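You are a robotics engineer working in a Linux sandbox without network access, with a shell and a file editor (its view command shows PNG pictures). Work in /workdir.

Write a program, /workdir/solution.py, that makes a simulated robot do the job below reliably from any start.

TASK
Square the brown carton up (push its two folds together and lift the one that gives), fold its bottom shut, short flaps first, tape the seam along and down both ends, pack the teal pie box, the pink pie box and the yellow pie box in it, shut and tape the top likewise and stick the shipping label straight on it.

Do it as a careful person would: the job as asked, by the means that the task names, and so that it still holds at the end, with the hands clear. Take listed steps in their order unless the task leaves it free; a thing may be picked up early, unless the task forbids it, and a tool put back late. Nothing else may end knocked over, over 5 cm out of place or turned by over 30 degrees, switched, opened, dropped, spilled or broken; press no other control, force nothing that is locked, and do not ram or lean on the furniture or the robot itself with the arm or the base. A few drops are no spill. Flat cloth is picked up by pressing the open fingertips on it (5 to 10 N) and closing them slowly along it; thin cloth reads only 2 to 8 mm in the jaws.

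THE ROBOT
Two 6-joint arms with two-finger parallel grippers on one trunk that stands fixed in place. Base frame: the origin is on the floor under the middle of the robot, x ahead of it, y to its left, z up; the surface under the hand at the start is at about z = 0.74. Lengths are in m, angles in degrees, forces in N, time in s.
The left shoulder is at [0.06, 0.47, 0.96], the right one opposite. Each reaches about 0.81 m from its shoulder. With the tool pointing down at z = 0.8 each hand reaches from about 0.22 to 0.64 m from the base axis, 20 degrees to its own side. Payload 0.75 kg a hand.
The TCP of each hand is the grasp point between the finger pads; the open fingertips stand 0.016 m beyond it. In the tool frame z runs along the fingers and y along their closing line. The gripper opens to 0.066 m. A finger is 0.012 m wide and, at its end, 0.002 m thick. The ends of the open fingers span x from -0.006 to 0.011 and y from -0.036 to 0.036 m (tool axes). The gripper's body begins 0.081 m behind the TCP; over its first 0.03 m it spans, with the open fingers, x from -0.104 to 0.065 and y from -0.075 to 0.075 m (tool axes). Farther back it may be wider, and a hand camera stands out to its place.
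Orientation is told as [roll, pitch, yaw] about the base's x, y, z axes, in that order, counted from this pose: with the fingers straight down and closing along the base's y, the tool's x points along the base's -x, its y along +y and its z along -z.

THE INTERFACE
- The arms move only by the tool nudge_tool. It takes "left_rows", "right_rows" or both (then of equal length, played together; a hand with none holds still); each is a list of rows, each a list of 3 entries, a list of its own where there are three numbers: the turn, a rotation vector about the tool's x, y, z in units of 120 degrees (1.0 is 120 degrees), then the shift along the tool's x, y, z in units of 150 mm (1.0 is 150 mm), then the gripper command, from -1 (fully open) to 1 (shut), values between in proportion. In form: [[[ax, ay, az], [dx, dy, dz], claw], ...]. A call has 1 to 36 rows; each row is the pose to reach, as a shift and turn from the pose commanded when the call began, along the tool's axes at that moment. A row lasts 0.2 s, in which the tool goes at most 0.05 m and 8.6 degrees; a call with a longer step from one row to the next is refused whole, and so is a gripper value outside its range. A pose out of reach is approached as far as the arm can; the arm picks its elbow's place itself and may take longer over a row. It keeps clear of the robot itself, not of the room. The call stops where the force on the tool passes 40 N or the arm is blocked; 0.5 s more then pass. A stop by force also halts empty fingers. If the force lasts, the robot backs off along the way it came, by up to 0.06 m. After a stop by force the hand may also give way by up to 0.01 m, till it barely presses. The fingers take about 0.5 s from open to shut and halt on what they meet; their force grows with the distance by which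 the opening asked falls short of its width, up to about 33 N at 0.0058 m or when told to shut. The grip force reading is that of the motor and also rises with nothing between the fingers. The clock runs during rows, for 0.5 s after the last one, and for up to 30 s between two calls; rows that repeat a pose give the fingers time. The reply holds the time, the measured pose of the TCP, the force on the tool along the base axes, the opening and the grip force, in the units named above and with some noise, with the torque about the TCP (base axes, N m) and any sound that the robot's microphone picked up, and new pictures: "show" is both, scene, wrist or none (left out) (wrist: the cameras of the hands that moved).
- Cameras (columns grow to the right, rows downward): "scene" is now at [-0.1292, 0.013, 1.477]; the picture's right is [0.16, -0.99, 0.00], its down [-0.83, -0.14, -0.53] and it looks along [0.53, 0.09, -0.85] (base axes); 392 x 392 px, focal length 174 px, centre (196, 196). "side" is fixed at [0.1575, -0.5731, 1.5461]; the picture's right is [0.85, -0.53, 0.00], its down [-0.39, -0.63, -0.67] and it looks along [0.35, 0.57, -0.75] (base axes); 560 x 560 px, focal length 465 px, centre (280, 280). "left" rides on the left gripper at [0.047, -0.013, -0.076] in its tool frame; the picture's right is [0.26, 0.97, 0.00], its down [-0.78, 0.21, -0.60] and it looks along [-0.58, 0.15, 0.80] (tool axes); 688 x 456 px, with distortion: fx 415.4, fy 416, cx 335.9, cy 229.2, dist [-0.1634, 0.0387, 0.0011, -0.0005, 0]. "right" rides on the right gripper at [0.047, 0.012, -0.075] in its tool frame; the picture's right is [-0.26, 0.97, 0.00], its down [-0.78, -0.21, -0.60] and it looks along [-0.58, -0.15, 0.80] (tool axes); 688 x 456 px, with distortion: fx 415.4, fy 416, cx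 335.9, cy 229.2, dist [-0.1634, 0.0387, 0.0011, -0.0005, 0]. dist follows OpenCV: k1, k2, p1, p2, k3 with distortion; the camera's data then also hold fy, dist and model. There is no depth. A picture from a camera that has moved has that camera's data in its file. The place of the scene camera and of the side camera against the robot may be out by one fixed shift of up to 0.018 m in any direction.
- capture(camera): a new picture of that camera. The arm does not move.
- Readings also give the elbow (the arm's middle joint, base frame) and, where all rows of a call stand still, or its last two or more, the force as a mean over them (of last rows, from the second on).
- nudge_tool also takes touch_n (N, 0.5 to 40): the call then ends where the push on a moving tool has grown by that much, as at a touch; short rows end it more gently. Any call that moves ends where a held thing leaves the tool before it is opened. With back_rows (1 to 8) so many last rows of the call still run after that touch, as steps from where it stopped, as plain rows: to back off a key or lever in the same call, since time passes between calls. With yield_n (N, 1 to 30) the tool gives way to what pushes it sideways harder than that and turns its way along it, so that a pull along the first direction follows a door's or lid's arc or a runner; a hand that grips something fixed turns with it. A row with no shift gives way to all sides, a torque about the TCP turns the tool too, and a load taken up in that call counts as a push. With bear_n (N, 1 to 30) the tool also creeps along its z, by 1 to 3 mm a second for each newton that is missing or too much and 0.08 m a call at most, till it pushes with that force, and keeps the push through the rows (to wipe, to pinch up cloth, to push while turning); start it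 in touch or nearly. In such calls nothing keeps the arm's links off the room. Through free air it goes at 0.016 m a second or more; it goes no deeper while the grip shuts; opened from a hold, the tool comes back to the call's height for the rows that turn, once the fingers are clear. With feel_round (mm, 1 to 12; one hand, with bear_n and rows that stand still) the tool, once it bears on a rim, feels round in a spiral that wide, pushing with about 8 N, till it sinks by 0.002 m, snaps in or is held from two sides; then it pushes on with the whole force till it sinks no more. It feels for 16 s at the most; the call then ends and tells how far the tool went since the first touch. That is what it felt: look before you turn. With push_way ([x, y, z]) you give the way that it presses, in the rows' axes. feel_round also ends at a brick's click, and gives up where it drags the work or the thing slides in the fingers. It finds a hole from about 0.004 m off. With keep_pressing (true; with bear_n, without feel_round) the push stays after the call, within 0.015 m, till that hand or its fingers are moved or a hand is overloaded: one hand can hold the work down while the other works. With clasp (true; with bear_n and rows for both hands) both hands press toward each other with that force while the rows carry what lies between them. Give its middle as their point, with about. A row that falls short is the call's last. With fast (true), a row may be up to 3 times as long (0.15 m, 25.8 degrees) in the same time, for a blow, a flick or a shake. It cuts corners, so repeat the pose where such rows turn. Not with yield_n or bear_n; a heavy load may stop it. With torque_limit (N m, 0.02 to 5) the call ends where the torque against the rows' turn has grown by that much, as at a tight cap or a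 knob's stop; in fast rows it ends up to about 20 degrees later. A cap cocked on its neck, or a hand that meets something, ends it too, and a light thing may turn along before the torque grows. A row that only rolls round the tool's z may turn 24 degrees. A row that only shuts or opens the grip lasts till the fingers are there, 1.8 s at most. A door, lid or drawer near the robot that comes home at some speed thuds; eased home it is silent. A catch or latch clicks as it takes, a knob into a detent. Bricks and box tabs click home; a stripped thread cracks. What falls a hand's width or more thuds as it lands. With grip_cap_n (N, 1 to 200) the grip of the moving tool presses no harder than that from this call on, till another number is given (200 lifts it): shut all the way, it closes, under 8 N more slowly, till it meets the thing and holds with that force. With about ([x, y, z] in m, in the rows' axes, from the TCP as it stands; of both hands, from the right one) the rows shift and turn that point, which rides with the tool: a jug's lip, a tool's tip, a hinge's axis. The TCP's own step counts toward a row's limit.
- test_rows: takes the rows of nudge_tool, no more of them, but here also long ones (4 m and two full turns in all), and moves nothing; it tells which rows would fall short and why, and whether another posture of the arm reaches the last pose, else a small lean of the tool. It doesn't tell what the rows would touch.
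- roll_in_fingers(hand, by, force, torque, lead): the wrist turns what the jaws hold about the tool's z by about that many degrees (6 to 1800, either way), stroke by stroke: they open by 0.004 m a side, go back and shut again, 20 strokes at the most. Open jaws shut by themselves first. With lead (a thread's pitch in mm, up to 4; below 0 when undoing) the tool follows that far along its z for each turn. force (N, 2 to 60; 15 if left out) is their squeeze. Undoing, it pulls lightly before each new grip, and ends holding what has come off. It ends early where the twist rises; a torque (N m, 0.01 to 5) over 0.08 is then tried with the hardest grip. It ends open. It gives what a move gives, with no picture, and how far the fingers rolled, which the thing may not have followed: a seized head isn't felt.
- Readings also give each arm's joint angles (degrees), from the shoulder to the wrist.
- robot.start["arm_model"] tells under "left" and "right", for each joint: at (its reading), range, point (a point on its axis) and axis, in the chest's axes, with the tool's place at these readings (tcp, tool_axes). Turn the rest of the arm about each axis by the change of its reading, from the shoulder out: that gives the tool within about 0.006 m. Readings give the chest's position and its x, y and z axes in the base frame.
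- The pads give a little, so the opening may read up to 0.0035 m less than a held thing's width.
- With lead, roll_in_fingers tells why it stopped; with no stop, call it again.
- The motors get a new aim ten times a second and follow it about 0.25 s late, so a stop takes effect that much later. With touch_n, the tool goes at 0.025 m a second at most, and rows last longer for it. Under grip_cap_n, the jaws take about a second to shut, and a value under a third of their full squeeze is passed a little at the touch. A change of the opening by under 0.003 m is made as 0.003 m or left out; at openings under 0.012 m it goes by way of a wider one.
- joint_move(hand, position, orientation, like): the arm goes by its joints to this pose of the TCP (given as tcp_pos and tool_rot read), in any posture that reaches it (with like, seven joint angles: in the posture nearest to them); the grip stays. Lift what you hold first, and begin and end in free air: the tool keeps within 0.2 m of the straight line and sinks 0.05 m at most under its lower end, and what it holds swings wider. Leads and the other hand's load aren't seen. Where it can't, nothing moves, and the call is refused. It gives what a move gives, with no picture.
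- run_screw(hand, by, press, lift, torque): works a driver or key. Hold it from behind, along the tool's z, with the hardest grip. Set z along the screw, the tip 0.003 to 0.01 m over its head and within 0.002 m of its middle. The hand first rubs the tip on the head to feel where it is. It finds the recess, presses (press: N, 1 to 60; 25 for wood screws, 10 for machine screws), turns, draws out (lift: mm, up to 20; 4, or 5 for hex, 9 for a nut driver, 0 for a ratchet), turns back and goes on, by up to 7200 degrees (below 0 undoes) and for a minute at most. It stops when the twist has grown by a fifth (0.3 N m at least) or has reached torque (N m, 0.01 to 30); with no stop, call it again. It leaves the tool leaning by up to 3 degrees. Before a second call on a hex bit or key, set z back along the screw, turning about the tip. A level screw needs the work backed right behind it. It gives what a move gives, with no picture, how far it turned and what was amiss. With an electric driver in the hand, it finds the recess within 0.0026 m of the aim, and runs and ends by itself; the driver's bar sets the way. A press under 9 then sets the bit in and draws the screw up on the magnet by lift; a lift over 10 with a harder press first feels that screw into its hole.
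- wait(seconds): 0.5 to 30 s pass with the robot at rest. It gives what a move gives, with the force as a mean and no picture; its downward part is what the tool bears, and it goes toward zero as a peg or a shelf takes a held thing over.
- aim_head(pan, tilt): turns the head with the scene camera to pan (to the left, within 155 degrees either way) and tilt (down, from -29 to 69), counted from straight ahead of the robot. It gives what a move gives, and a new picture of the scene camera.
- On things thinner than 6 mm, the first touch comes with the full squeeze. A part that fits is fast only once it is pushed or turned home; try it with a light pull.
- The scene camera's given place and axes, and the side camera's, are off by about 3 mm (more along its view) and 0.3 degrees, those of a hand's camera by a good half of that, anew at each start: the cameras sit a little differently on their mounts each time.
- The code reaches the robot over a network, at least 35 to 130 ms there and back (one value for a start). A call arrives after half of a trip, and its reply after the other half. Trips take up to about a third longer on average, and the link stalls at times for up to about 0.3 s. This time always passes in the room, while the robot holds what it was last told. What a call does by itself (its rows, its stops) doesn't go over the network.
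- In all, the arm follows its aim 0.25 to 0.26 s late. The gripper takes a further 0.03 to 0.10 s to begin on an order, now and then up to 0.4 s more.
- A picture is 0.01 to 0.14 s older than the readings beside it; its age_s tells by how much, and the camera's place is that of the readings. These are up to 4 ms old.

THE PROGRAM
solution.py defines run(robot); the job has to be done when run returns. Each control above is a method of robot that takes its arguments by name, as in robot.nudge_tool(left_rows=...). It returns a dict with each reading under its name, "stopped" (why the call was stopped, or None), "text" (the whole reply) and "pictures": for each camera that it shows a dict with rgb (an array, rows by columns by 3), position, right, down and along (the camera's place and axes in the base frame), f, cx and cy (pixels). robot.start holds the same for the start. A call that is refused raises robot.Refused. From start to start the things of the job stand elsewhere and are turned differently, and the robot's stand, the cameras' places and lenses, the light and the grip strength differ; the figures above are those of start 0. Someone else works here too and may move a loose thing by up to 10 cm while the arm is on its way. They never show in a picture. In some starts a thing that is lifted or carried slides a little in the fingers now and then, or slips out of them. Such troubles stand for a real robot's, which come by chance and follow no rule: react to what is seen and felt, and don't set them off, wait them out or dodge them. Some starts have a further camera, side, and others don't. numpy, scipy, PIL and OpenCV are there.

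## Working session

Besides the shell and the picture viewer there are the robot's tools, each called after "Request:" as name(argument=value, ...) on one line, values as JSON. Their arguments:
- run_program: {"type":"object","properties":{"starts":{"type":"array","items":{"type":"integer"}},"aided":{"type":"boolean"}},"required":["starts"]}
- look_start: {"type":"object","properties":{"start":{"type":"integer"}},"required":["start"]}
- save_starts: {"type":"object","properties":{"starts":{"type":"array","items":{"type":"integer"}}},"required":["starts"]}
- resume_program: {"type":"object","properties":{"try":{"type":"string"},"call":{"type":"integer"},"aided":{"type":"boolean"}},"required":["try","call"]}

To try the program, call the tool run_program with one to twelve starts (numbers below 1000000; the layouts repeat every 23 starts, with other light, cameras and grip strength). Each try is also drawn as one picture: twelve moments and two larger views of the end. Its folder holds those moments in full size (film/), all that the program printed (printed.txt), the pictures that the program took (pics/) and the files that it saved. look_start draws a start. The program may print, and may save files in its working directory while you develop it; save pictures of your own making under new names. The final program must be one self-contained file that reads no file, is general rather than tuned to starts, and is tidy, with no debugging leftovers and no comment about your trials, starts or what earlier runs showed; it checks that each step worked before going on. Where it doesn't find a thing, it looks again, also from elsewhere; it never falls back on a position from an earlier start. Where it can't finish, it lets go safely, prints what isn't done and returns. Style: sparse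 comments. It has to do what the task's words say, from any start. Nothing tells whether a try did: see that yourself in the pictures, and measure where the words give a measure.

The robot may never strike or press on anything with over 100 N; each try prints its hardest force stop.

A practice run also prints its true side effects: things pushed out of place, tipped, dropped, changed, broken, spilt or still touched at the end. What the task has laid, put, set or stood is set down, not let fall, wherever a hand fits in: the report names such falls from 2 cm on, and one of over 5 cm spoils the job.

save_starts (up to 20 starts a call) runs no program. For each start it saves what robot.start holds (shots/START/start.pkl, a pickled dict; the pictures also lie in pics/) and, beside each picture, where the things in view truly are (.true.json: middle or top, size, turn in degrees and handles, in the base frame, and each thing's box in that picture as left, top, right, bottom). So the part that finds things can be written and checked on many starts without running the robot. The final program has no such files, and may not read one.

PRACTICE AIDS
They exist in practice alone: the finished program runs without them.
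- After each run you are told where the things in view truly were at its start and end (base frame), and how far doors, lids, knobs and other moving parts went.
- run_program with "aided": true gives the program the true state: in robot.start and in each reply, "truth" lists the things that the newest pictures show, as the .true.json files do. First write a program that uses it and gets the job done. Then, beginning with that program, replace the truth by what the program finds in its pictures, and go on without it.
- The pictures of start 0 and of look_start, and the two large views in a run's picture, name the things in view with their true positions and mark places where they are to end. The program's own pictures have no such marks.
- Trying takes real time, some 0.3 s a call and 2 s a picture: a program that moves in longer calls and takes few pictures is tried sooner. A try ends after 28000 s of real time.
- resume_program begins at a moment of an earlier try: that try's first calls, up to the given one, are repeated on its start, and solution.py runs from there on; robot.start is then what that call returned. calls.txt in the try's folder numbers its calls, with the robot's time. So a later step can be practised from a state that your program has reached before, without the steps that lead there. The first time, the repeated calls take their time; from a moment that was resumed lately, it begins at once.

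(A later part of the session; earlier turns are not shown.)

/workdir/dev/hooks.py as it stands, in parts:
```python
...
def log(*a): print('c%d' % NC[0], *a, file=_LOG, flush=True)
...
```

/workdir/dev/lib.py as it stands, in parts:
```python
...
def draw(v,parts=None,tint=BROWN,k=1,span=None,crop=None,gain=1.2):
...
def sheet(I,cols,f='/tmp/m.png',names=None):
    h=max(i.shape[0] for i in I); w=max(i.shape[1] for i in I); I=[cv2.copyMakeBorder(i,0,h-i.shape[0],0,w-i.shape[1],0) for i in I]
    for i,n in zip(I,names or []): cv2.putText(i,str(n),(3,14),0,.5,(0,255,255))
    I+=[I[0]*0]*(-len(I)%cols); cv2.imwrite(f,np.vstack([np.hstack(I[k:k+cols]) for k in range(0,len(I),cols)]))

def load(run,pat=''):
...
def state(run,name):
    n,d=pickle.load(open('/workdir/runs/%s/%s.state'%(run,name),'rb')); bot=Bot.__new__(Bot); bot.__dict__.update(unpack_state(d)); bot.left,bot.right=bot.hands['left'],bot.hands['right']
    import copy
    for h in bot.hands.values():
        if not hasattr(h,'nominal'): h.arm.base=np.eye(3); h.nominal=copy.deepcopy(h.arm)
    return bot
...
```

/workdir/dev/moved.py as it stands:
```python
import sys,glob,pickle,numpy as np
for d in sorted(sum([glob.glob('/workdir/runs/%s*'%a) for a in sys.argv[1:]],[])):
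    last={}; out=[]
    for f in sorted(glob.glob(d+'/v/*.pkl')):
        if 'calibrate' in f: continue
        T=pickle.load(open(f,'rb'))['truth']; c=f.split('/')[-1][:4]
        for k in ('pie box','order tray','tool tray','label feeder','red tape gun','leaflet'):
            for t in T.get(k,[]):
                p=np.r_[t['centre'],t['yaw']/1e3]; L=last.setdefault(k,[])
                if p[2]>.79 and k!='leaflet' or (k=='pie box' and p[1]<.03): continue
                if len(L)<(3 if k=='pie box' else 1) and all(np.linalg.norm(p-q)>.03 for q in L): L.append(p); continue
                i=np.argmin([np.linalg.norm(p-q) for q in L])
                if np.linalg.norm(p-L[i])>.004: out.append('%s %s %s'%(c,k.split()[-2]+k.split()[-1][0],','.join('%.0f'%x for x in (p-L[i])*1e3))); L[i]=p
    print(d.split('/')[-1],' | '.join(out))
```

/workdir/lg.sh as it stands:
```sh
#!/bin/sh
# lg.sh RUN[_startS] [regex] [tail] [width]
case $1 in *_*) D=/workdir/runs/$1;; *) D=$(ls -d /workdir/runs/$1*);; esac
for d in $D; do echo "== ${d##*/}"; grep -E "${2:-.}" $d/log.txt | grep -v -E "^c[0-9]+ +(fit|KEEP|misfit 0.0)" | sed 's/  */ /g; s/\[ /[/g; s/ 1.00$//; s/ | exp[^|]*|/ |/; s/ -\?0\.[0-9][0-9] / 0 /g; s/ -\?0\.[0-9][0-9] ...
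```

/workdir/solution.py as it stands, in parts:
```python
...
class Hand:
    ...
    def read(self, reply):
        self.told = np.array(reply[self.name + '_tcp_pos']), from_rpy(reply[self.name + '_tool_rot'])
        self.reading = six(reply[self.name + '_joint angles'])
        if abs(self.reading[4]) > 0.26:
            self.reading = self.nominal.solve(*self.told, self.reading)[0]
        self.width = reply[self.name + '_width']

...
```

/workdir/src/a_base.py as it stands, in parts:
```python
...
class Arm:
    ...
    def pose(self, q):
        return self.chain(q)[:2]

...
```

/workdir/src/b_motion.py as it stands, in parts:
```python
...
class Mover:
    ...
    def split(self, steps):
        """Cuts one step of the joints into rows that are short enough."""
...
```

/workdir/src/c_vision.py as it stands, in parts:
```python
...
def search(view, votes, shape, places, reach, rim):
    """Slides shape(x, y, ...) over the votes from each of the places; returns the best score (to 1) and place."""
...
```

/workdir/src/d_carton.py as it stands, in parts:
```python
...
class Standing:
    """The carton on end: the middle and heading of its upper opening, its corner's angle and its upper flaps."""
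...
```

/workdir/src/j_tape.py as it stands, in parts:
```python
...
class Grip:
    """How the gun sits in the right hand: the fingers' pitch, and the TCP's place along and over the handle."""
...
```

Request:
run_program(starts=[4,10,19,3,0,1,2,5], aided=true)

```text
start 4: the program ran to its end; ended at 929 s after 573 calls; force stops 0; side effects: order pumpkin is still touched; picture: runs/078_start4/film.png
truly, at the start (base frame, m): brown carton middle [0.461, -0.075, 0.742], turned -87.0 degrees; pie box middle [0.454, 0.265, 0.762], turned 175.0 degrees; brown carton inside top [0.417, -0.078, 0.818], turned -87.0 degrees; pie box middle [0.447, 0.185, 0.762], turned 175.0 degrees; pie box middle [0.441, 0.106, 0.762], turned 175.0 degrees; shipping label middle [0.625, 0.059, 0.815], turned -72.0 degrees; brown carton left bottom flap middle [0.375, -0.05, 0.748], turned to 0.0 degrees (shut 90.0, open 0.0); order tray middle [0.447, 0.185, 0.745], turned 85.0 degrees; brown carton front bottom flap middle [0.373, -0.081, 0.742], turned to 0.0 degrees (shut 90.0, open 0.0); brown carton back bottom flap middle [0.381, -0.23, 0.751], turned to 0.0 degrees (shut 90.0, open 0.0); brown carton left wall middle [0.459, -0.045, 0.748], turned to 2.0 degrees (shut 90.0, open 0.0); brown carton right bottom flap middle [0.387, -0.26, 0.744], turned to -0.0 degrees (shut 90.0, open 0.0); brown carton back wall middle [0.47, -0.225, 0.751], turned to 178.0 degrees (shut 90.0, open 0.0); brown carton left top flap middle [0.544, -0.04, 0.748], turned to 0.0 degrees (shut 90.0, open 0.0); brown carton right wall middle [0.472, -0.255, 0.744], turned to 2.0 degrees (shut 90.0, open 0.0); brown carton front top flap middle [0.55, -0.07, 0.742],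 turned to 0.0 degrees (shut 90.0, open 0.0)
truly, at the end (base frame, m): brown carton middle [0.364, -0.145, 0.792], turned 177.0 degrees; pie box middle [0.408, -0.082, 0.765], turned 84.0 degrees; brown carton inside top [0.368, -0.068, 0.748], turned 177.0 degrees; pie box middle [0.284, -0.066, 0.765], turned 89.0 degrees; pie box middle [0.439, 0.108, 0.767], turned 175.0 degrees; shipping label middle [0.625, 0.059, 0.815], turned -72.0 degrees; order tray middle [0.447, 0.185, 0.745], turned 85.0 degrees; brown carton back wall middle [0.366, 0.009, 0.792], turned to 92.3 degrees (shut 90.0, open 0.0); brown carton back top flap middle [0.366, 0.013, 0.881], turned to -5.8 degrees (shut 90.0, open 0.0); brown carton back bottom flap middle [0.364, -0.029, 0.742], turned to 90.0 degrees (shut 90.0, open 0.0); brown carton left wall middle [0.471, -0.073, 0.792], turned to 87.7 degrees (shut 90.0, open 0.0); brown carton left bottom flap middle [0.433, -0.073, 0.745], turned to 89.7 degrees (shut 90.0, open 0.0); brown carton left top flap middle [0.445, -0.073, 0.867], turned to 44.2 degrees (shut 90.0, open 0.0); label feeder middle [0.65, 0.067, 0.777], turned -72.0 degrees; brown carton front top flap middle [0.362, -0.172, 0.87], turned to -45.4 degrees (shut 90.0, open 0.0); brown carton right bottom flap middle [0.296, -0.063, 0.745], turned to 89.7 degrees (shut 90.0, open 0.0)
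truly, parts that move: brown carton left bottom flap turns from 90 (shut) to 0 (open) degrees: 0 at the start, -0.1 to 122 on the way, 89.7 at the end; brown carton front bottom flap turns from 90 (shut) to 0 (open) degrees: 0 at the start, 0 to 90.3 on the way, 90 at the end; brown carton back bottom flap turns from 90 (shut) to 0 (open) degrees: 0 at the start, -1.6 to 90.3 on the way, 90 at the end; brown carton left wall turns from 90 (shut) to 0 (open) degrees: 2 at the start, 2 to 124.3 on the way, 87.7 at the end; brown carton right bottom flap turns from 90 (shut) to 0 (open) degrees: -0 at the start, -0 to 107.7 on the way, 89.7 at the end; brown carton back wall turns from 90 (shut) to 0 (open) degrees: 178 at the start, 55.7 to 178 on the way, 92.3 at the end; brown carton left top flap turns from 90 (shut) to 0 (open) degrees: 0 at the start, 0 to 85.1 on the way, 44.2 at the end; brown carton right wall turns from 90 (shut) to 0 (open) degrees: 2 at the start, 2 to 124.3 on the way, 87.7 at the end
Trouble: a hand met something on its way.
Trouble: a hand met something on its way.
Trouble: the carton has been moved.

start 10: the program ran to its end; ended at 893 s after 511 calls; force stops 0; side effects: none; picture: runs/078_start10/film.png
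truly, at the start (base frame, m): brown carton middle [0.374, -0.115, 0.742], turned -76.0 degrees; pie box middle [0.364, 0.15, 0.762], turned -26.0 degrees; brown carton inside top [0.331, -0.126, 0.818], turned -76.0 degrees; pie box middle [0.4, 0.222, 0.762], turned -26.0 degrees; pie box middle [0.435, 0.294, 0.762], turned -26.0 degrees; shipping label middle [0.609, 0.12, 0.815], turned -102.0 degrees; brown carton left bottom flap middle [0.285, -0.106, 0.748], turned to 0.0 degrees (shut 90.0, open 0.0); brown carton front bottom flap middle [0.288, -0.137, 0.742], turned to 0.0 degrees (shut 90.0, open 0.0); brown carton left wall middle [0.367, -0.086, 0.748], turned to 2.0 degrees (shut 90.0, open 0.0); brown carton left top flap middle [0.449, -0.065, 0.748], turned to 0.0 degrees (shut 90.0, open 0.0); order tray middle [0.4, 0.222, 0.745], turned -116.0 degrees; brown carton front top flap middle [0.46, -0.093, 0.742], turned to 0.0 degrees (shut 90.0, open 0.0); brown carton back bottom flap middle [0.325, -0.282, 0.751], turned to 0.0 degrees (shut 90.0, open 0.0); brown carton back wall middle [0.411, -0.26, 0.751], turned to 178.0 degrees (shut 90.0, open 0.0); brown carton right bottom flap middle [0.336, -0.31, 0.744], turned to -0.0 degrees (shut 90.0, open 0.0); brown carton right wall middle [0.419, -0.289, 0.744], turned to 2.0 degrees (shut 90.0, open 0.0)
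truly, at the end (base frame, m): brown carton middle [0.354, -0.176, 0.866], turned -30.0 degrees; pie box middle [0.364, 0.15, 0.762], turned -26.0 degrees; brown carton inside top [0.393, -0.11, 0.911], turned -30.0 degrees; pie box middle [0.4, 0.222, 0.762], turned -26.0 degrees; pie box middle [0.435, 0.294, 0.762], turned -26.0 degrees; shipping label middle [0.609, 0.12, 0.815], turned -102.0 degrees; brown carton right bottom flap middle [0.456, -0.145, 0.913], turned to 90.0 degrees (shut 90.0, open 0.0); brown carton right wall middle [0.488, -0.165, 0.866], turned to 87.4 degrees (shut 90.0, open 0.0); brown carton front bottom flap middle [0.373, -0.143, 0.917], turned to 90.3 degrees (shut 90.0, open 0.0); brown carton right top flap middle [0.488, -0.165, 0.782], turned to -0.0 degrees (shut 90.0, open 0.0); brown carton back bottom flap middle [0.418, -0.08, 0.917], turned to 90.3 degrees (shut 90.0, open 0.0); brown carton left bottom flap middle [0.336, -0.078, 0.913], turned to 90.0 degrees (shut 90.0, open 0.0); brown carton front top flap middle [0.355, -0.175, 0.778], turned to 1.4 degrees (shut 90.0, open 0.0); brown carton back wall middle [0.437, -0.047, 0.866], turned to 92.6 degrees (shut 90.0, open 0.0); brown carton left wall middle [0.304, -0.057, 0.866], turned to 87.4 degrees (shut 90.0, open 0.0); leaflet middle [0.756, -0.198, 0.873], turned -83.0 degrees
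truly, parts that move: brown carton left bottom flap turns from 90 (shut) to 0 (open) degrees: 0 at the start, 0 to 120.9 on the way, 90 at the end; brown carton front bottom flap turns from 90 (shut) to 0 (open) degrees: 0 at the start, -2.3 to 90.3 on the way, 90.3 at the end; brown carton left wall turns from 90 (shut) to 0 (open) degrees: 2 at the start, 2 to 123.3 on the way, 87.4 at the end; brown carton left top flap turns from 90 (shut) to 0 (open) degrees: 0 at the start, 0 to 1 on the way, 0.9 at the end; brown carton front top flap turns from 90 (shut) to 0 (open) degrees: 0 at the start, -5.5 to 1.7 on the way, 1.4 at the end; brown carton back bottom flap turns from 90 (shut) to 0 (open) degrees: 0 at the start, -1.6 to 90.3 on the way, 90.3 at the end; brown carton back wall turns from 90 (shut) to 0 (open) degrees: 178 at the start, 56.7 to 178 on the way, 92.6 at the end; brown carton right bottom flap turns from 90 (shut) to 0 (open) degrees: -0 at the start, -0 to 109.7 on the way, 90 at the end
Trouble: the tape is not complete.
Trouble: the tape is not complete.
Trouble: the tape is not complete.

start 19: the program ran to its end; ended at 1218 s after 732 calls; force stops 0; side effects: none; picture: runs/078_start19/film.png
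truly, at the start (base frame, m): brown carton middle [0.498, -0.134, 0.742], turned -120.0 degrees; pie box middle [0.447, 0.099, 0.762], turned -3.0 degrees; brown carton inside top [0.459, -0.111, 0.818], turned -120.0 degrees; pie box middle [0.451, 0.179, 0.762], turned -3.0 degrees; pie box middle [0.456, 0.259, 0.762], turned -3.0 degrees; shipping label middle [0.658, 0.121, 0.815], turned -77.0 degrees; brown carton back bottom flap middle [0.345, -0.218, 0.751], turned to 0.0 degrees (shut 90.0, open 0.0); brown carton front bottom flap middle [0.421, -0.089, 0.742], turned to 0.0 degrees (shut 90.0, open 0.0); brown carton left bottom flap middle [0.44, -0.065, 0.748], turned to 0.0 degrees (shut 90.0, open 0.0); brown carton right bottom flap middle [0.334, -0.246, 0.744], turned to -0.0 degrees (shut 90.0, open 0.0); brown carton back wall middle [0.422, -0.263, 0.751], turned to 178.0 degrees (shut 90.0, open 0.0); brown carton left wall middle [0.513, -0.108, 0.748], turned to 2.0 degrees (shut 90.0, open 0.0); brown carton back top flap middle [0.499, -0.308, 0.751], turned to 0.0 degrees (shut 90.0, open 0.0); brown carton left top flap middle [0.586, -0.15, 0.748], turned to 0.0 degrees (shut 90.0, open 0.0); brown carton front top flap middle [0.574, -0.178, 0.742], turned to 0.0 degrees (shut 90.0, open 0.0); order tray middle [0.451, 0.179, 0.745], turned -93.0 degrees
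truly, at the end (base frame, m): brown carton middle [0.355, -0.179, 0.792], turned 150.0 degrees; pie box middle [0.454, -0.15, 0.765], turned 58.0 degrees; brown carton inside top [0.394, -0.112, 0.748], turned 150.0 degrees; pie box middle [0.322, -0.072, 0.765], turned -118.0 degrees; pie box middle [0.387, -0.111, 0.761], turned -118.0 degrees; shipping label middle [0.406, -0.079, 0.845], turned -122.0 degrees; red tape gun middle [0.495, -0.52, 0.773], turned 6.0 degrees; tool tray middle [0.499, -0.518, 0.745], turned -84.0 degrees; brown carton front top flap middle [0.375, -0.146, 0.843], turned to 90.2 degrees (shut 90.0, open 0.0); brown carton left top flap middle [0.45, -0.147, 0.839], turned to 90.0 degrees (shut 90.0, open 0.0); brown carton left wall middle [0.484, -0.164, 0.792], turned to 87.4 degrees (shut 90.0, open 0.0); order tray middle [0.452, 0.188, 0.745], turned -94.0 degrees; brown carton right top flap middle [0.333, -0.075, 0.839], turned to 90.0 degrees (shut 90.0, open 0.0); brown carton back top flap middle [0.408, -0.076, 0.843], turned to 90.3 degrees (shut 90.0, open 0.0)
truly, parts that move: brown carton back bottom flap turns from 90 (shut) to 0 (open) degrees: 0 at the start, -1.6 to 90.3 on the way, 90 at the end; brown carton front bottom flap turns from 90 (shut) to 0 (open) degrees: 0 at the start, -1.3 to 90.3 on the way, 90 at the end; brown carton left bottom flap turns from 90 (shut) to 0 (open) degrees: 0 at the start, 0 to 127.1 on the way, 89.7 at the end; brown carton right bottom flap turns from 90 (shut) to 0 (open) degrees: -0 at the start, -0 to 108 on the way, 89.7 at the end; brown carton back wall turns from 90 (shut) to 0 (open) degrees: 178 at the start, 56.2 to 178 on the way, 92.6 at the end; brown carton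 left wall turns from 90 (shut) to 0 (open) degrees: 2 at the start, 2 to 123.8 on the way, 87.4 at the end; brown carton back top flap turns from 90 (shut) to 0 (open) degrees: 0 at the start, -0.9 to 90.3 on the way, 90.3 at the end; brown carton left top flap turns from 90 (shut) to 0 (open) degrees: 0 at the start, 0 to 126.7 on the way, 90 at the end
The carton is packed, taped and labelled.

start 3: the program ran to its end; ended at 1110 s after 679 calls; force stops 0; side effects: order label is still touched; picture: runs/078_start3/film.png
truly, at the start (base frame, m): brown carton middle [0.476, -0.087, 0.742], turned -95.0 degrees; pie box middle [0.41, 0.128, 0.762], turned -12.0 degrees; brown carton inside top [0.432, -0.083, 0.818], turned -95.0 degrees; pie box middle [0.426, 0.206, 0.762], turned -12.0 degrees; pie box middle [0.443, 0.284, 0.762], turned -12.0 degrees; shipping label middle [0.652, 0.129, 0.815], turned -71.0 degrees; brown carton left bottom flap middle [0.394, -0.05, 0.748], turned to 0.0 degrees (shut 90.0, open 0.0); brown carton front bottom flap middle [0.388, -0.08, 0.742], turned to 0.0 degrees (shut 90.0, open 0.0); brown carton left wall middle [0.479, -0.057, 0.748], turned to 2.0 degrees (shut 90.0, open 0.0); brown carton back bottom flap middle [0.375, -0.229, 0.751], turned to 0.0 degrees (shut 90.0, open 0.0); brown carton right bottom flap middle [0.377, -0.259, 0.744], turned to -0.0 degrees (shut 90.0, open 0.0); brown carton back wall middle [0.464, -0.236, 0.751], turned to 178.0 degrees (shut 90.0, open 0.0); brown carton left top flap middle [0.563, -0.064, 0.748], turned to 0.0 degrees (shut 90.0, open 0.0); brown carton front top flap middle [0.565, -0.094, 0.742], turned to 0.0 degrees (shut 90.0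, open 0.0); order tray middle [0.426, 0.206, 0.745], turned -102.0 degrees; brown carton right wall middle [0.461, -0.266, 0.744], turned to 2.0 degrees (shut 90.0, open 0.0)
truly, at the end (base frame, m): brown carton middle [0.359, -0.174, 0.792], turned 152.0 degrees; shipping label middle [0.448, 0.162, 0.946], turned 141.0 degrees; brown carton back top flap middle [0.408, -0.07, 0.843], turned to 90.3 degrees (shut 90.0, open 0.0); brown carton front top flap middle [0.377, -0.141, 0.843], turned to 90.2 degrees (shut 90.0, open 0.0); order tray middle [0.426, 0.206, 0.745], turned -102.0 degrees; brown carton back wall middle [0.426, -0.036, 0.792], turned to 92.6 degrees (shut 90.0, open 0.0); brown carton right top flap middle [0.333, -0.071, 0.839], turned to 90.0 degrees (shut 90.0, open 0.0); brown carton left top flap middle [0.453, -0.139, 0.839], turned to 90.0 degrees (shut 90.0, open 0.0); brown carton right wall middle [0.299, -0.054, 0.792], turned to 87.4 degrees (shut 90.0, open 0.0); brown carton left wall middle [0.487, -0.156, 0.792], turned to 87.4 degrees (shut 90.0, open 0.0); label feeder middle [0.676, 0.137, 0.777], turned -71.0 degrees
truly, parts that move: brown carton left bottom flap turns from 90 (shut) to 0 (open) degrees: 0 at the start, 0 to 125.6 on the way, 89.7 at the end; brown carton front bottom flap turns from 90 (shut) to 0 (open) degrees: 0 at the start, -0.6 to 90.3 on the way, 90 at the end; brown carton left wall turns from 90 (shut) to 0 (open) degrees: 2 at the start, 2 to 123.6 on the way, 87.4 at the end; brown carton back bottom flap turns from 90 (shut) to 0 (open) degrees: 0 at the start, -1.6 to 90.3 on the way, 90 at the end; brown carton right bottom flap turns from 90 (shut) to 0 (open) degrees: -0 at the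 start, -0 to 107.2 on the way, 89.7 at the end; brown carton back wall turns from 90 (shut) to 0 (open) degrees: 178 at the start, 56.4 to 178 on the way, 92.6 at the end; brown carton left top flap turns from 90 (shut) to 0 (open) degrees: 0 at the start, 0 to 123.8 on the way, 90 at the end; brown carton front top flap turns from 90 (shut) to 0 (open) degrees: 0 at the start, -50.5 to 90.3 on the way, 90.2 at the end
Trouble: a move was refused: it found no way there; nothing moved.
Trouble: the label was not found.
Trouble: the label was not found.

start 0: the program ran to its end; ended at 775 s after 441 calls; force stops 0; side effects: none; picture: runs/078_start0/film.png
truly, at the start (base frame, m): brown carton middle [0.454, -0.076, 0.742], turned -101.0 degrees; pie box middle [0.452, 0.135, 0.762], turned 7.0 degrees; brown carton inside top [0.41, -0.068, 0.818], turned -101.0 degrees; pie box middle [0.441, 0.214, 0.762], turned 7.0 degrees; pie box middle [0.431, 0.294, 0.762], turned 7.0 degrees; shipping label middle [0.629, 0.208, 0.815], turned -119.0 degrees; brown carton left bottom flap middle [0.376, -0.031, 0.748], turned to 0.0 degrees (shut 90.0, open 0.0); brown carton front bottom flap middle [0.367, -0.06, 0.742], turned to 0.0 degrees (shut 90.0, open 0.0); order tray middle [0.441, 0.214, 0.745], turned -83.0 degrees; brown carton back bottom flap middle [0.339, -0.208, 0.751], turned to 0.0 degrees (shut 90.0, open 0.0); brown carton left wall middle [0.46, -0.047, 0.748], turned to 2.0 degrees (shut 90.0, open 0.0); label feeder middle [0.652, 0.196, 0.777], turned -119.0 degrees; brown carton right bottom flap middle [0.338, -0.238, 0.744], turned to -0.0 degrees (shut 90.0, open 0.0); brown carton back wall middle [0.427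, -0.224, 0.751], turned to 178.0 degrees (shut 90.0, open 0.0); brown carton left top flap middle [0.543, -0.062, 0.748], turned to 0.0 degrees (shut 90.0, open 0.0); brown carton right wall middle [0.421, -0.254, 0.744], turned to 2.0 degrees (shut 90.0, open 0.0)
truly, at the end (base frame, m): brown carton middle [0.353, -0.119, 0.792], turned 180.0 degrees; pie box middle [0.452, 0.135, 0.762], turned 7.0 degrees; brown carton inside top [0.354, -0.042, 0.748], turned 180.0 degrees; pie box middle [0.441, 0.214, 0.762], turned 7.0 degrees; pie box middle [0.431, 0.294, 0.762], turned 7.0 degrees; shipping label middle [0.629, 0.208, 0.815], turned -119.0 degrees; brown carton front top flap middle [0.353, -0.146, 0.87], turned to -45.6 degrees (shut 90.0, open 0.0); brown carton right top flap middle [0.243, -0.042, 0.877], turned to 0.0 degrees (shut 90.0, open 0.0); brown carton back top flap middle [0.347, 0.035, 0.881], turned to -0.0 degrees (shut 90.0, open 0.0); brown carton left top flap middle [0.457, -0.042, 0.877], turned to 0.0 degrees (shut 90.0, open 0.0); brown carton right wall middle [0.243, -0.042, 0.792], turned to 87.4 degrees (shut 90.0, open 0.0); brown carton back wall middle [0.347, 0.035, 0.792], turned to 92.6 degrees (shut 90.0, open 0.0); order tray middle [0.441, 0.214, 0.745], turned -83.0 degrees; brown carton left wall middle [0.457, -0.042, 0.792], turned to 87.4 degrees (shut 90.0, open 0.0); brown carton front bottom flap middle [0.353, -0.081, 0.742], turned to 90.1 degrees (shut 90.0, open 0.0); brown carton right bottom flap middle [0.282, -0.04, 0.746], turned to 89.8 degrees (shut 90.0, open 0.0)
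truly, parts that move: brown carton left bottom flap turns from 90 (shut) to 0 (open) degrees: 0 at the start, 0 to 123.3 on the way, 89.8 at the end; brown carton front bottom flap turns from 90 (shut) to 0 (open) degrees: 0 at the start, -1.1 to 90.3 on the way, 90.1 at the end; brown carton back bottom flap turns from 90 (shut) to 0 (open) degrees: 0 at the start, -1.6 to 90.3 on the way, 90.1 at the end; brown carton left wall turns from 90 (shut) to 0 (open) degrees: 2 at the start, 2 to 124.2 on the way, 87.4 at the end; brown carton right bottom flap turns from 90 (shut) to 0 (open) degrees: -0 at the start, -0 to 108.6 on the way, 89.8 at the end; brown carton back wall turns from 90 (shut) to 0 (open) degrees: 178 at the start, 55.8 to 178 on the way, 92.6 at the end; brown carton left top flap turns from 90 (shut) to 0 (open) degrees: 0 at the start, 0 to 0 on the way, 0 at the end; brown carton right wall turns from 90 (shut) to 0 (open) degrees: 2 at the start, 2 to 124.2 on the way, 87.4 at the end
Trouble: the teal pie box was not seen from close by.
Trouble: the teal pie box was not seen from close by.
Trouble: the teal pie box was not seen from close by.

start 1: the program ran to its end; ended at 1299 s after 745 calls; force stops 0; side effects: order carton back top is still touched; picture: runs/078_start1/film.png
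truly, at the start (base frame, m): brown carton middle [0.462, -0.149, 0.742], turned -88.0 degrees; pie box middle [0.403, 0.121, 0.762], turned -16.0 degrees; brown carton inside top [0.418, -0.151, 0.818], turned -88.0 degrees; pie box middle [0.425, 0.198, 0.762], turned -16.0 degrees; pie box middle [0.447, 0.275, 0.762], turned -16.0 degrees; shipping label middle [0.663, 0.133, 0.815], turned -123.0 degrees; brown carton left bottom flap middle [0.376, -0.122, 0.748], turned to 0.0 degrees (shut 90.0, open 0.0); brown carton front bottom flap middle [0.373, -0.153, 0.742], turned to 0.0 degrees (shut 90.0, open 0.0); order tray middle [0.425, 0.198, 0.745], turned -106.0 degrees; brown carton left wall middle [0.461, -0.119, 0.748], turned to 2.0 degrees (shut 90.0, open 0.0); brown carton left top flap middle [0.546, -0.115, 0.748], turned to 0.0 degrees (shut 90.0, open 0.0); brown carton back bottom flap middle [0.38, -0.302, 0.751], turned to 0.0 degrees (shut 90.0, open 0.0); brown carton front top flap middle [0.551, -0.145, 0.742], turned to 0.0 degrees (shut 90.0, open 0.0); brown carton back wall middle [0.468, -0.299, 0.751], turned to 178.0 degrees (shut 90.0, open 0.0); brown carton right bottom flap middle [0.385, -0.332, 0.744], turned to -0.0 degrees (shut 90.0, open 0.0); brown carton right wall middle [0.47, -0.329, 0.744], turned to 2.0 degrees (shut 90.0, open 0.0)
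truly, at the end (base frame, m): brown carton middle [0.361, -0.18, 0.792], turned 149.0 degrees; shipping label middle [0.663, 0.133, 0.815], turned -123.0 degrees; brown carton back top flap middle [0.414, -0.078, 0.843], turned to 90.3 degrees (shut 90.0, open 0.0); brown carton back wall middle [0.433, -0.045, 0.792], turned to 92.6 degrees (shut 90.0, open 0.0); brown carton right top flap middle [0.339, -0.076, 0.839], turned to 90.0 degrees (shut 90.0, open 0.0); brown carton front top flap middle [0.38, -0.147, 0.843], turned to 90.3 degrees (shut 90.0, open 0.0); red tape gun middle [0.531, -0.493, 0.773], turned 11.0 degrees; brown carton right wall middle [0.305, -0.058, 0.792], turned to 87.4 degrees (shut 90.0, open 0.0); brown carton left top flap middle [0.456, -0.149, 0.839], turned to 90.0 degrees (shut 90.0, open 0.0); tool tray middle [0.546, -0.497, 0.745], turned -80.0 degrees; brown carton right bottom flap middle [0.339, -0.076, 0.745], turned to 89.7 degrees (shut 90.0, open 0.0); brown carton left wall middle [0.489, -0.167, 0.792], turned to 87.4 degrees (shut 90.0, open 0.0); order tray middle [0.425, 0.198, 0.745], turned -106.0 degrees; label feeder middle [0.684, 0.119, 0.777], turned -123.0 degrees
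truly, parts that move: brown carton left bottom flap turns from 90 (shut) to 0 (open) degrees: 0 at the start, 0 to 123.1 on the way, 89.7 at the end; brown carton front bottom flap turns from 90 (shut) to 0 (open) degrees: 0 at the start, 0 to 90.3 on the way, 90 at the end; brown carton left wall turns from 90 (shut) to 0 (open) degrees: 2 at the start, 2 to 125.6 on the way, 87.4 at the end; brown carton left top flap turns from 90 (shut) to 0 (open) degrees: 0 at the start, 0 to 125.5 on the way, 90 at the end; brown carton back bottom flap turns from 90 (shut) to 0 (open) degrees: 0 at the start, -1.6 to 90.3 on the way, 90 at the end; brown carton front top flap turns from 90 (shut) to 0 (open) degrees: 0 at the start, -50 to 90.3 on the way, 90.3 at the end; brown carton back wall turns from 90 (shut) to 0 (open) degrees: 178 at the start, 54.4 to 178 on the way, 92.6 at the end; brown carton right bottom flap turns from 90 (shut) to 0 (open) degrees: -0 at the start, -0 to 108.3 on the way, 89.7 at the end
Trouble: the right hand cannot reach its place.
Trouble: the right hand cannot reach its place.
Trouble: the right hand cannot reach its place.

start 2: the program ran to its end; ended at 1373 s after 779 calls; force stops 2, the hardest at 40 N; side effects: none; picture: runs/078_start2/film.png
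truly, at the start (base frame, m): brown carton middle [0.515, -0.115, 0.742], turned -90.0 degrees; pie box middle [0.532, 0.221, 0.762], turned 88.0 degrees; brown carton inside top [0.47, -0.115, 0.818], turned -90.0 degrees; pie box middle [0.452, 0.223, 0.762], turned 88.0 degrees; pie box middle [0.372, 0.225, 0.762], turned 88.0 degrees; shipping label middle [0.67, 0.11, 0.815], turned -90.0 degrees; brown carton left bottom flap middle [0.43, -0.085, 0.748], turned to 0.0 degrees (shut 90.0, open 0.0); brown carton front bottom flap middle [0.426, -0.115, 0.742], turned to 0.0 degrees (shut 90.0, open 0.0); brown carton left wall middle [0.515, -0.085, 0.748], turned to 2.0 degrees (shut 90.0, open 0.0); brown carton back bottom flap middle [0.426, -0.265, 0.751], turned to 0.0 degrees (shut 90.0, open 0.0); brown carton left top flap middle [0.6, -0.085, 0.748], turned to 0.0 degrees (shut 90.0, open 0.0); brown carton back wall middle [0.515, -0.265, 0.751], turned to 178.0 degrees (shut 90.0, open 0.0); brown carton front top flap middle [0.604, -0.115, 0.742], turned to 0.0 degrees (shut 90.0, open 0.0); order tray middle [0.452, 0.223, 0.745], turned -2.0 degrees; brown carton back top flap middle [0.604, -0.265, 0.751], turned to 0.0 degrees (shut 90.0, open 0.0); label feeder middle [0.696, 0.11, 0.777], turned -90.0 degrees
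truly, at the end (base frame, m): brown carton middle [0.35, -0.178, 0.792], turned 144.0 degrees; shipping label middle [0.412, -0.081, 0.845], turned -126.0 degrees; red tape gun middle [0.562, -0.512, 0.773], turned 2.0 degrees; brown carton front top flap middle [0.373, -0.147, 0.843], turned to 90.2 degrees (shut 90.0, open 0.0); tool tray middle [0.55, -0.52, 0.745], turned -90.0 degrees; brown carton left top flap middle [0.447, -0.155, 0.839], turned to 90.0 degrees (shut 90.0, open 0.0); order tray middle [0.452, 0.223, 0.745], turned -2.0 degrees; brown carton left wall middle [0.479, -0.176, 0.792], turned to 87.4 degrees (shut 90.0, open 0.0); brown carton back top flap middle [0.413, -0.08, 0.843], turned to 90.3 degrees (shut 90.0, open 0.0)
truly, parts that move: brown carton left bottom flap turns from 90 (shut) to 0 (open) degrees: 0 at the start, 0 to 124 on the way, 89.7 at the end; brown carton front bottom flap turns from 90 (shut) to 0 (open) degrees: 0 at the start, -0.8 to 90.3 on the way, 90 at the end; brown carton left wall turns from 90 (shut) to 0 (open) degrees: 2 at the start, 2 to 124.2 on the way, 87.4 at the end; brown carton back bottom flap turns from 90 (shut) to 0 (open) degrees: 0 at the start, -1.7 to 90.3 on the way, 90 at the end; brown carton left top flap turns from 90 (shut) to 0 (open) degrees: 0 at the start, 0 to 125.1 on the way, 90 at the end; brown carton back wall turns from 90 (shut) to 0 (open) degrees: 178 at the start, 55.8 to 178 on the way, 92.6 at the end; brown carton front top flap turns from 90 (shut) to 0 (open) degrees: 0 at the start, -50.5 to 90.3 on the way, 90.2 at the end; brown carton back top flap turns from 90 (shut) to 0 (open) degrees: 0 at the start, -0.7 to 90.3 on the way, 90.3 at the end
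Trouble: a move was stopped: stopped in row 3 (left hand): the force on the tool passed its limit at 40 N (the readings are from after the stop); the commanded pose is now the measured one.
Trouble: a move was stopped: stopped in row 3 (left hand): the force on the tool passed its limit at 40 N (the readings are from after the stop); the commanded pose is now the measured one.
The carton is packed, taped and labelled.

start 5: the program ran to its end; ended at 1218 s after 712 calls; force stops 0; side effects: none; picture: runs/078_start5/film.png
truly, at the start (base frame, m): brown carton middle [0.471, -0.101, 0.742], turned -105.0 degrees; pie box middle [0.438, 0.197, 0.762], turned 1.0 degrees; brown carton inside top [0.427, -0.089, 0.818], turned -105.0 degrees; pie box middle [0.436, 0.277, 0.762], turned 1.0 degrees; pie box middle [0.435, 0.357, 0.762], turned 1.0 degrees; shipping label middle [0.654, 0.136, 0.815], turned -79.0 degrees; brown carton left bottom flap middle [0.396, -0.05, 0.748], turned to 0.0 degrees (shut 90.0, open 0.0); brown carton front bottom flap middle [0.385, -0.078, 0.742], turned to 0.0 degrees (shut 90.0, open 0.0); brown carton left wall middle [0.478, -0.072, 0.748], turned to 2.0 degrees (shut 90.0, open 0.0); brown carton back bottom flap middle [0.346, -0.223, 0.751], turned to 0.0 degrees (shut 90.0, open 0.0); order tray middle [0.436, 0.277, 0.745], turned -89.0 degrees; brown carton back wall middle [0.432, -0.246, 0.751], turned to 178.0 degrees (shut 90.0, open 0.0); brown carton left top flap middle [0.56, -0.093, 0.748], turned to 0.0 degrees (shut 90.0, open 0.0); brown carton front top flap middle [0.556, -0.124, 0.742], turned to 0.0 degrees (shut 90.0, open 0.0); brown carton back top flap middle [0.518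, -0.268, 0.751], turned to 0.0 degrees (shut 90.0, open 0.0); label feeder middle [0.68, 0.141, 0.777], turned -79.0 degrees
truly, at the end (base frame, m): brown carton middle [0.348, -0.171, 0.792], turned 146.0 degrees; pie box middle [0.447, -0.152, 0.765], turned 54.0 degrees; brown carton inside top [0.39, -0.107, 0.748], turned 146.0 degrees; pie box middle [0.325, -0.063, 0.765], turned 58.0 degrees; pie box middle [0.386, -0.108, 0.762], turned -123.0 degrees; shipping label middle [0.404, -0.075, 0.845], turned -123.0 degrees; red tape gun middle [0.534, -0.494, 0.775], turned -14.0 degrees; tool tray middle [0.521, -0.478, 0.745], turned -100.0 degrees; order tray middle [0.436, 0.277, 0.745], turned -89.0 degrees; brown carton front top flap middle [0.369, -0.139, 0.843], turned to 90.2 degrees (shut 90.0, open 0.0); brown carton left top flap middle [0.444, -0.144, 0.839], turned to 90.0 degrees (shut 90.0, open 0.0); brown carton left wall middle [0.476, -0.164, 0.792], turned to 87.5 degrees (shut 90.0, open 0.0)
truly, parts that move: brown carton left bottom flap turns from 90 (shut) to 0 (open) degrees: 0 at the start, 0 to 123 on the way, 89.7 at the end; brown carton front bottom flap turns from 90 (shut) to 0 (open) degrees: 0 at the start, -2.3 to 90.3 on the way, 90 at the end; brown carton left wall turns from 90 (shut) to 0 (open) degrees: 2 at the start, 2 to 125.1 on the way, 87.5 at the end; brown carton back bottom flap turns from 90 (shut) to 0 (open) degrees: 0 at the start, -1.7 to 90.3 on the way, 90 at the end; brown carton back wall turns from 90 (shut) to 0 (open) degrees: 178 at the start, 54.9 to 178 on the way, 92.5 at the end; brown carton left top flap turns from 90 (shut) to 0 (open) degrees: 0 at the start, 0 to 127.5 on the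 way, 90 at the end; brown carton front top flap turns from 90 (shut) to 0 (open) degrees: 0 at the start, -50.5 to 90.3 on the way, 90.2 at the end; brown carton back top flap turns from 90 (shut) to 0 (open) degrees: 0 at the start, -0.1 to 90.4 on the way, 90.3 at the end
The carton is packed, taped and labelled.
```

```bash
cd /workdir && ./lg.sh 078 'TROUBLE|STOP|REFUSED' 5 150 | cut -c1-150; python3 dev/stripes.py 078 | cut -c5-; python3 dev/moved.py 078 | sed 's/| [0-9]* tapeg [^|]*//g' | cut -c1-150
```

```text
== 078_start0
c387 TROUBLE open_for_packing the teal pie box was not seen from close by [2143, 2100, 2057, 2036]
c413 TROUBLE open_for_packing the teal pie box was not seen from close by [2143, 2100, 2057, 2036]
c439 TROUBLE open_for_packing the teal pie box was not seen from close by [2143, 2100, 2057, 2036]
== 078_start1
c607 TROUBLE shut_tape2 the right hand cannot reach its place [1951, 1911]
c669 GUN TROUBLE the right hand cannot reach its place
c676 TROUBLE shut_tape2 the right hand cannot reach its place [1951, 1911]
c736 GUN TROUBLE the right hand cannot reach its place
c743 TROUBLE shut_tape2 the right hand cannot reach its place [1951, 1911]
== 078_start10
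c333 TROUBLE shut_tape the tape is not complete [1954]
c421 TROUBLE shut_tape the tape is not complete [1954]
c509 TROUBLE shut_tape the tape is not complete [1954]
== 078_start19
== 078_start2
c546 STOP row 3 (left hand): the force on the tool passed its limit at 40 N (the readings are from after the stop)
c546 TROUBLE shut_tape2 a move was stopped: row 3 (left hand): the force on the tool passed its limit at 40 N (the readings [1941, 1755]
c591 STOP row 3 (left hand): the force on the tool passed its limit at 40 N (the readings are from after the stop)
c591 TROUBLE shut_tape2 a move was stopped: row 3 (left hand): the force on the tool passed its limit at 40 N (the readings [1941, 1755]
== 078_start3
c640 REFUSED joint_move it found no way there; nothing moved
c640 TROUBLE stick_label a move was refused: it found no way there; nothing moved [2250, 2216, 1077]
c659 TROUBLE stick_label the label was not found [2250, 2172, 1181, 1172]
c677 TROUBLE stick_label the label was not found [2250, 2172, 1181, 1172]
== 078_start4
c468 TROUBLE open_for_packing a hand met something on its way [2142, 2090]
c507 TROUBLE open_for_packing a hand met something on its way [2142, 2090]
c571 TROUBLE open_for_packing the carton has been moved [2143, 2104, 1292]
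== 078_start5
start0 313 True top 4.8 [4.5 4.3 4.1 5.6 6.2 6. ]
start1 317 True top 5.0 [4.2 3.6 3.7 5.7 6.1 5.3]
start1 625 False top 0.0 [ 3.3  3.1  3.   0.2 -0.   2.3]
start1 694 False top 0.2 [ 3.4  3.2  3.2  0.1 -0.1  1.7]
start10 333 False top 4.8 [ 0.1  0.1 -0.   1.8  0.1  3.2]
start10 347 False top 4.8 [ 0.1  0.  -0.1  1.3  0.   3. ]
start10 421 False top 4.9 [ 0.   0.  -0.1  4.7  4.6  4.6]
start10 435 False top 4.9 [-0.1  0.  -0.   4.9  4.9  4.4]
start10 509 False top 4.9 [ 0.   0.  -0.   4.9  4.6  4.5]
start19 336 True top 4.8 [3.6 3.2 2.7 4.7 4.9 4.8]
start19 656 True top 4.7 [3.1 2.9 2.8 4.5 4.2 3.3]
start2 314 True top 5.0 [3.1 2.9 2.9 6.  5.9 5.6]
start2 707 True top 4.9 [3.2 3.1 2.8 5.4 4.9 3. ]
start3 313 True top 5.3 [3.5 3.3 3.1 5.8 5.  4.9]
start3 618 True top 5.0 [2.8 2.7 2.5 5.7 3.9 3.8]
start4 319 True top 5.0 [ 5.1  4.8 -0.   5.2  5.1  3.7]
start5 329 True top 4.9 [3.5 3.3 3.  4.8 5.2 4.9]
start5 640 True top 4.7 [3.  2.9 2.7 4.6 4.3 3. ]
078_start0 0313 tapeg -1,-6,0,0
078_start1 0616 tapeg -4,3,0,1 
078_start10 
078_start19 0069 pieb -1,8,0,-1 | 0069 pieb 1,8,0,-1 | 0069 pieb 1,8,0,-1 | 0069 ordert 1,8,0,-1 | 0150 pieb 1,7,0,4
078_start2 0314 tapeg 8,4,0,1 
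078_start3 0313 tapeg 3,-9,0,-3 
078_start4 0319 tapeg 3,-8,0,0
078_start5 0329 tapeg 0,-11,0,-3 
```

```bash
cd /workdir && ./lg.sh 078_start10 'touch|FIT rs|rip|snap' 60 60 | head -18 | sed "s/TEXT \['heard: //; s/'\]//" | tr '\n' ';'; echo; ./lg.sh 078_start0 'find teal' 6 100; ./lg.sh 078_start1 'FIT rs' 6 60; sed -n '1911p;1755p;2090p;2216p' runs/078_start1/solution.py; python3 - <<'E'
exec(open('dev/lib.py').read())
V=load('078_start10','0333')+load('078_start10','0330')+[v for v in load('078_start0','_left') if 378<int(v.file[:4])<388][-2:-1]
sheet([draw(v,k=.62) for v in V],3)
E
```

```text
== 078_start10;c62 touch {'l': -0.4, 'r': 1.0};c82 touch {'l': 1.6, 'r': 1.8};c281 FIT rs [50.0979 -0.1874 -0.009 ] sd [0.4301 0.0009 0.00;c287 touch {'r': 12.5};c295 rip;c295 touch {'r': 2.6};c296 rip;c297 rip, rip, rip;c304 rip, rip, rip;c310 touch {'r': 10.2};c311 snap, rip;c313 snap;c369 FIT rs [49.0309 -0.1881 -0.0101] sd [0.4185 0.0009 0.00;c376 touch {'r': 12.8};c384 rip;c384 touch {'r': 1.0};c385 rip;
== 078_start0
c429 find teal pie box None m0.19 | err None
c431 find teal pie box 455 128 8 m0.48 | err 8 -8 0.26
c433 find teal pie box None m0.17 | err None
c435 find teal pie box 454 128 8 m0.53 | err 7 -9 0.24
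c437 find teal pie box None m0.24 | err None
c439 find teal pie box 453 127 8 m0.38 | err 6 -9 0.03
== 078_start1
c265 FIT rs [25.043 -0.1816 -0.0074] sd [0.4226 0.0007 0.000
c580 FIT rs [24.8945 -0.1849 -0.0074] sd [0.4606 0.0007 0.00
c648 FIT rs [24.5309 -0.1838 -0.0069] sd [0.4611 0.0007 0.00
c715 FIT rs [24.3977 -0.1837 -0.0077] sd [0.4629 0.0007 0.00
    bot.go(left=bot.left.aim.up(0.09))
    bot.go(step=0.006, hold=1, right=roller(0.098, top, 10, force).moved(down))
    bot.settle('left', within=0.003)
        bot.travel('left', laying(0.03, 0.12))
```

View /tmp/m.png

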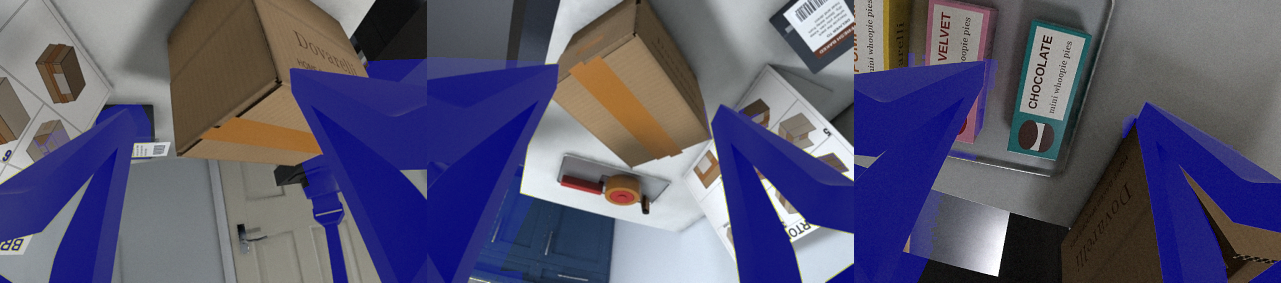

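```bash
cd /workdir && cat > dev/walls.py <<'E'
exec(open('/workdir/dev/lib.py').read())
import re
for d in sorted(sum([glob.glob('/workdir/runs/%s*'%a) for a in sys.argv[1:]],[])):
    run=d.split('/')[-1]; L=open(d+'/log.txt').read(); M={int(l.split()[0]):l for l in open(d+'/moves.txt')}; h=state(run,'calibrate').right
    for m in list(re.finditer(r'c(\d+) +FIT rs \[(.*?)\]',L))[:2]:
        g=Grip(*[float(x) for x in m[2].split()]); T=re.findall(r'c(\d+) touch \{.r.: (\S+)\}',L[m.end():])[:3]
        lk=re.findall(r'look (\S+).*true (.*)',L[:m.start()])[-1]; t=[float(x) for x in lk[1].split()][:8]; C=Standing(t[0]/1e3,t[1]/1e3,*t[2:],inverted='2' not in lk[0]); out=[]
        for c,sg in ((int(T[0][0]),1),(int(T[-1][0]),-1)):
            for k in (c-1,c,c+1):
                r=re.search(r'r \[(.*?)\] F\[(.*?)\] w(\S+) q(\S+)',M[k]); q=np.radians(eval(r[4])); p0,R=h.arm.pose(q+h.offset); p=np.array(eval(r[1]))+p0-h.nominal.pose(q)[0]
                ro=p-R@g.R.T@g.p-C.top; out.append('%.0f,%.0f,%.0f F%.0f w%.1f'%((sg*ro@C.a+.1204)*1e3,ro@C.far*1e3,ro[2]*1e3,-sg*np.array(eval(r[2]))@C.a,float(r[3])*1e3))
        print(run[:3],run[9:],'p%.0f'%g.values[0],' | '.join(out))
E
python3 dev/walls.py 078_start10 078_start1 078_start19 078_start4 078_start5 077_start15 | sort -u
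```

```text
Traceback (most recent call last):
  File "/workdir/dev/walls.py", line 8, in <module>
    for c,sg in ((int(T[0][0]),1),(int(T[-1][0]),-1)):
                      ~^^^
IndexError: list index out of range
```

```bash
cd /workdir && sed -i 's/^        lk=re.findall/        if len(T)<3: continue\n        lk=re.findall/' dev/walls.py && python3 dev/walls.py 078_start1 078_start4 078_start5 077_start15 | cut -c5-
```

```text
(no output)
```

```bash
cd /workdir && sed -i 's/c(\\d+) touch /c(\\d+) +touch /' dev/walls.py && python3 dev/walls.py 078_start1 078_start4 078_start5 077_start15 | cut -c5-
```

```text
15 p32 -15,0,-56 F-8 w21.7 | 1,8,-51 F15 w22.0 | 4,0,-7 F6 w22.0 | -13,0,-15 F2 w22.0 | 5,6,-7 F13 w22.0 | 5,4,-54 F5 w22.0
15 p30 -14,2,-57 F-7 w21.7 | 0,9,-54 F12 w21.7 | 7,2,-7 F5 w22.2 | -15,-2,-9 F5 w21.7 | 2,5,-8 F12 w22.0 | 5,1,-49 F6 w22.5
1 p25 -15,2,-65 F1 w21.6 | 2,7,-58 F14 w22.0 | -0,3,-6 F8 w22.0 | -12,3,-7 F1 w22.0 | 0,5,-15 F10 w22.0 | 6,3,-55 F5 w22.4
1 p25 -12,1,-64 F-7 w21.6 | 2,4,-61 F13 w22.0 | 7,1,-6 F7 w22.0 | 255,1,-65 F-6 w21.6 | 240,4,-65 F-13 w22.0 | 237,-1,-8 F-7 w22.0
10 p50 -13,1,-62 F-9 w21.8 | 10,4,-62 F16 w22.6 | 18,-1,-2 F7 w23.0 | -12,-0,-12 F-3 w21.8 | 13,8,-3 F13 w23.2 | 13,8,-51 F7 w23.4
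10 p49 -17,-1,-65 F0 w21.8 | 12,6,-59 F15 w22.7 | 17,-3,-4 F7 w23.2 | -13,0,-11 F-6 w21.8 | 15,8,-2 F12 w23.6 | 14,7,-51 F6 w23.6
19 p49 -15,-3,-66 F-8 w21.8 | 8,4,-60 F12 w22.3 | 8,0,-7 F6 w22.5 | -12,3,-5 F4 w21.8 | 9,7,-3 F12 w22.7 | 11,3,-47 F6 w22.7
19 p50 -15,-0,-64 F12 w21.8 | 7,5,-59 F15 w22.3 | 10,-1,-6 F6 w22.5 | -13,0,-6 F8 w22.0 | 6,10,-2 F12 w22.7 | 8,7,-47 F7 w22.9
4 p50 -11,-0,-63 F-1 w21.8 | 13,3,-60 F15 w22.7 | 17,1,-4 F5 w23.2 | -11,5,0 F9 w21.8 | 10,8,-3 F12 w23.5 | 12,8,-47 F5 w23.5
5 p33 -12,1,-64 F-1 w21.8 | 4,8,-58 F15 w22.1 | 6,-0,-7 F6 w22.4 | -13,2,-12 F-5 w21.8 | 5,8,-11 F12 w22.4 | 7,7,-56 F5 w22.4
5 p39 -13,3,-64 F-6 w21.8 | 3,8,-61 F14 w22.4 | 8,-3,-7 F8 w22.7 | -16,3,-10 F-6 w21.8 | 2,9,-5 F13 w23.0 | 3,5,-52 F6 w23.2
```

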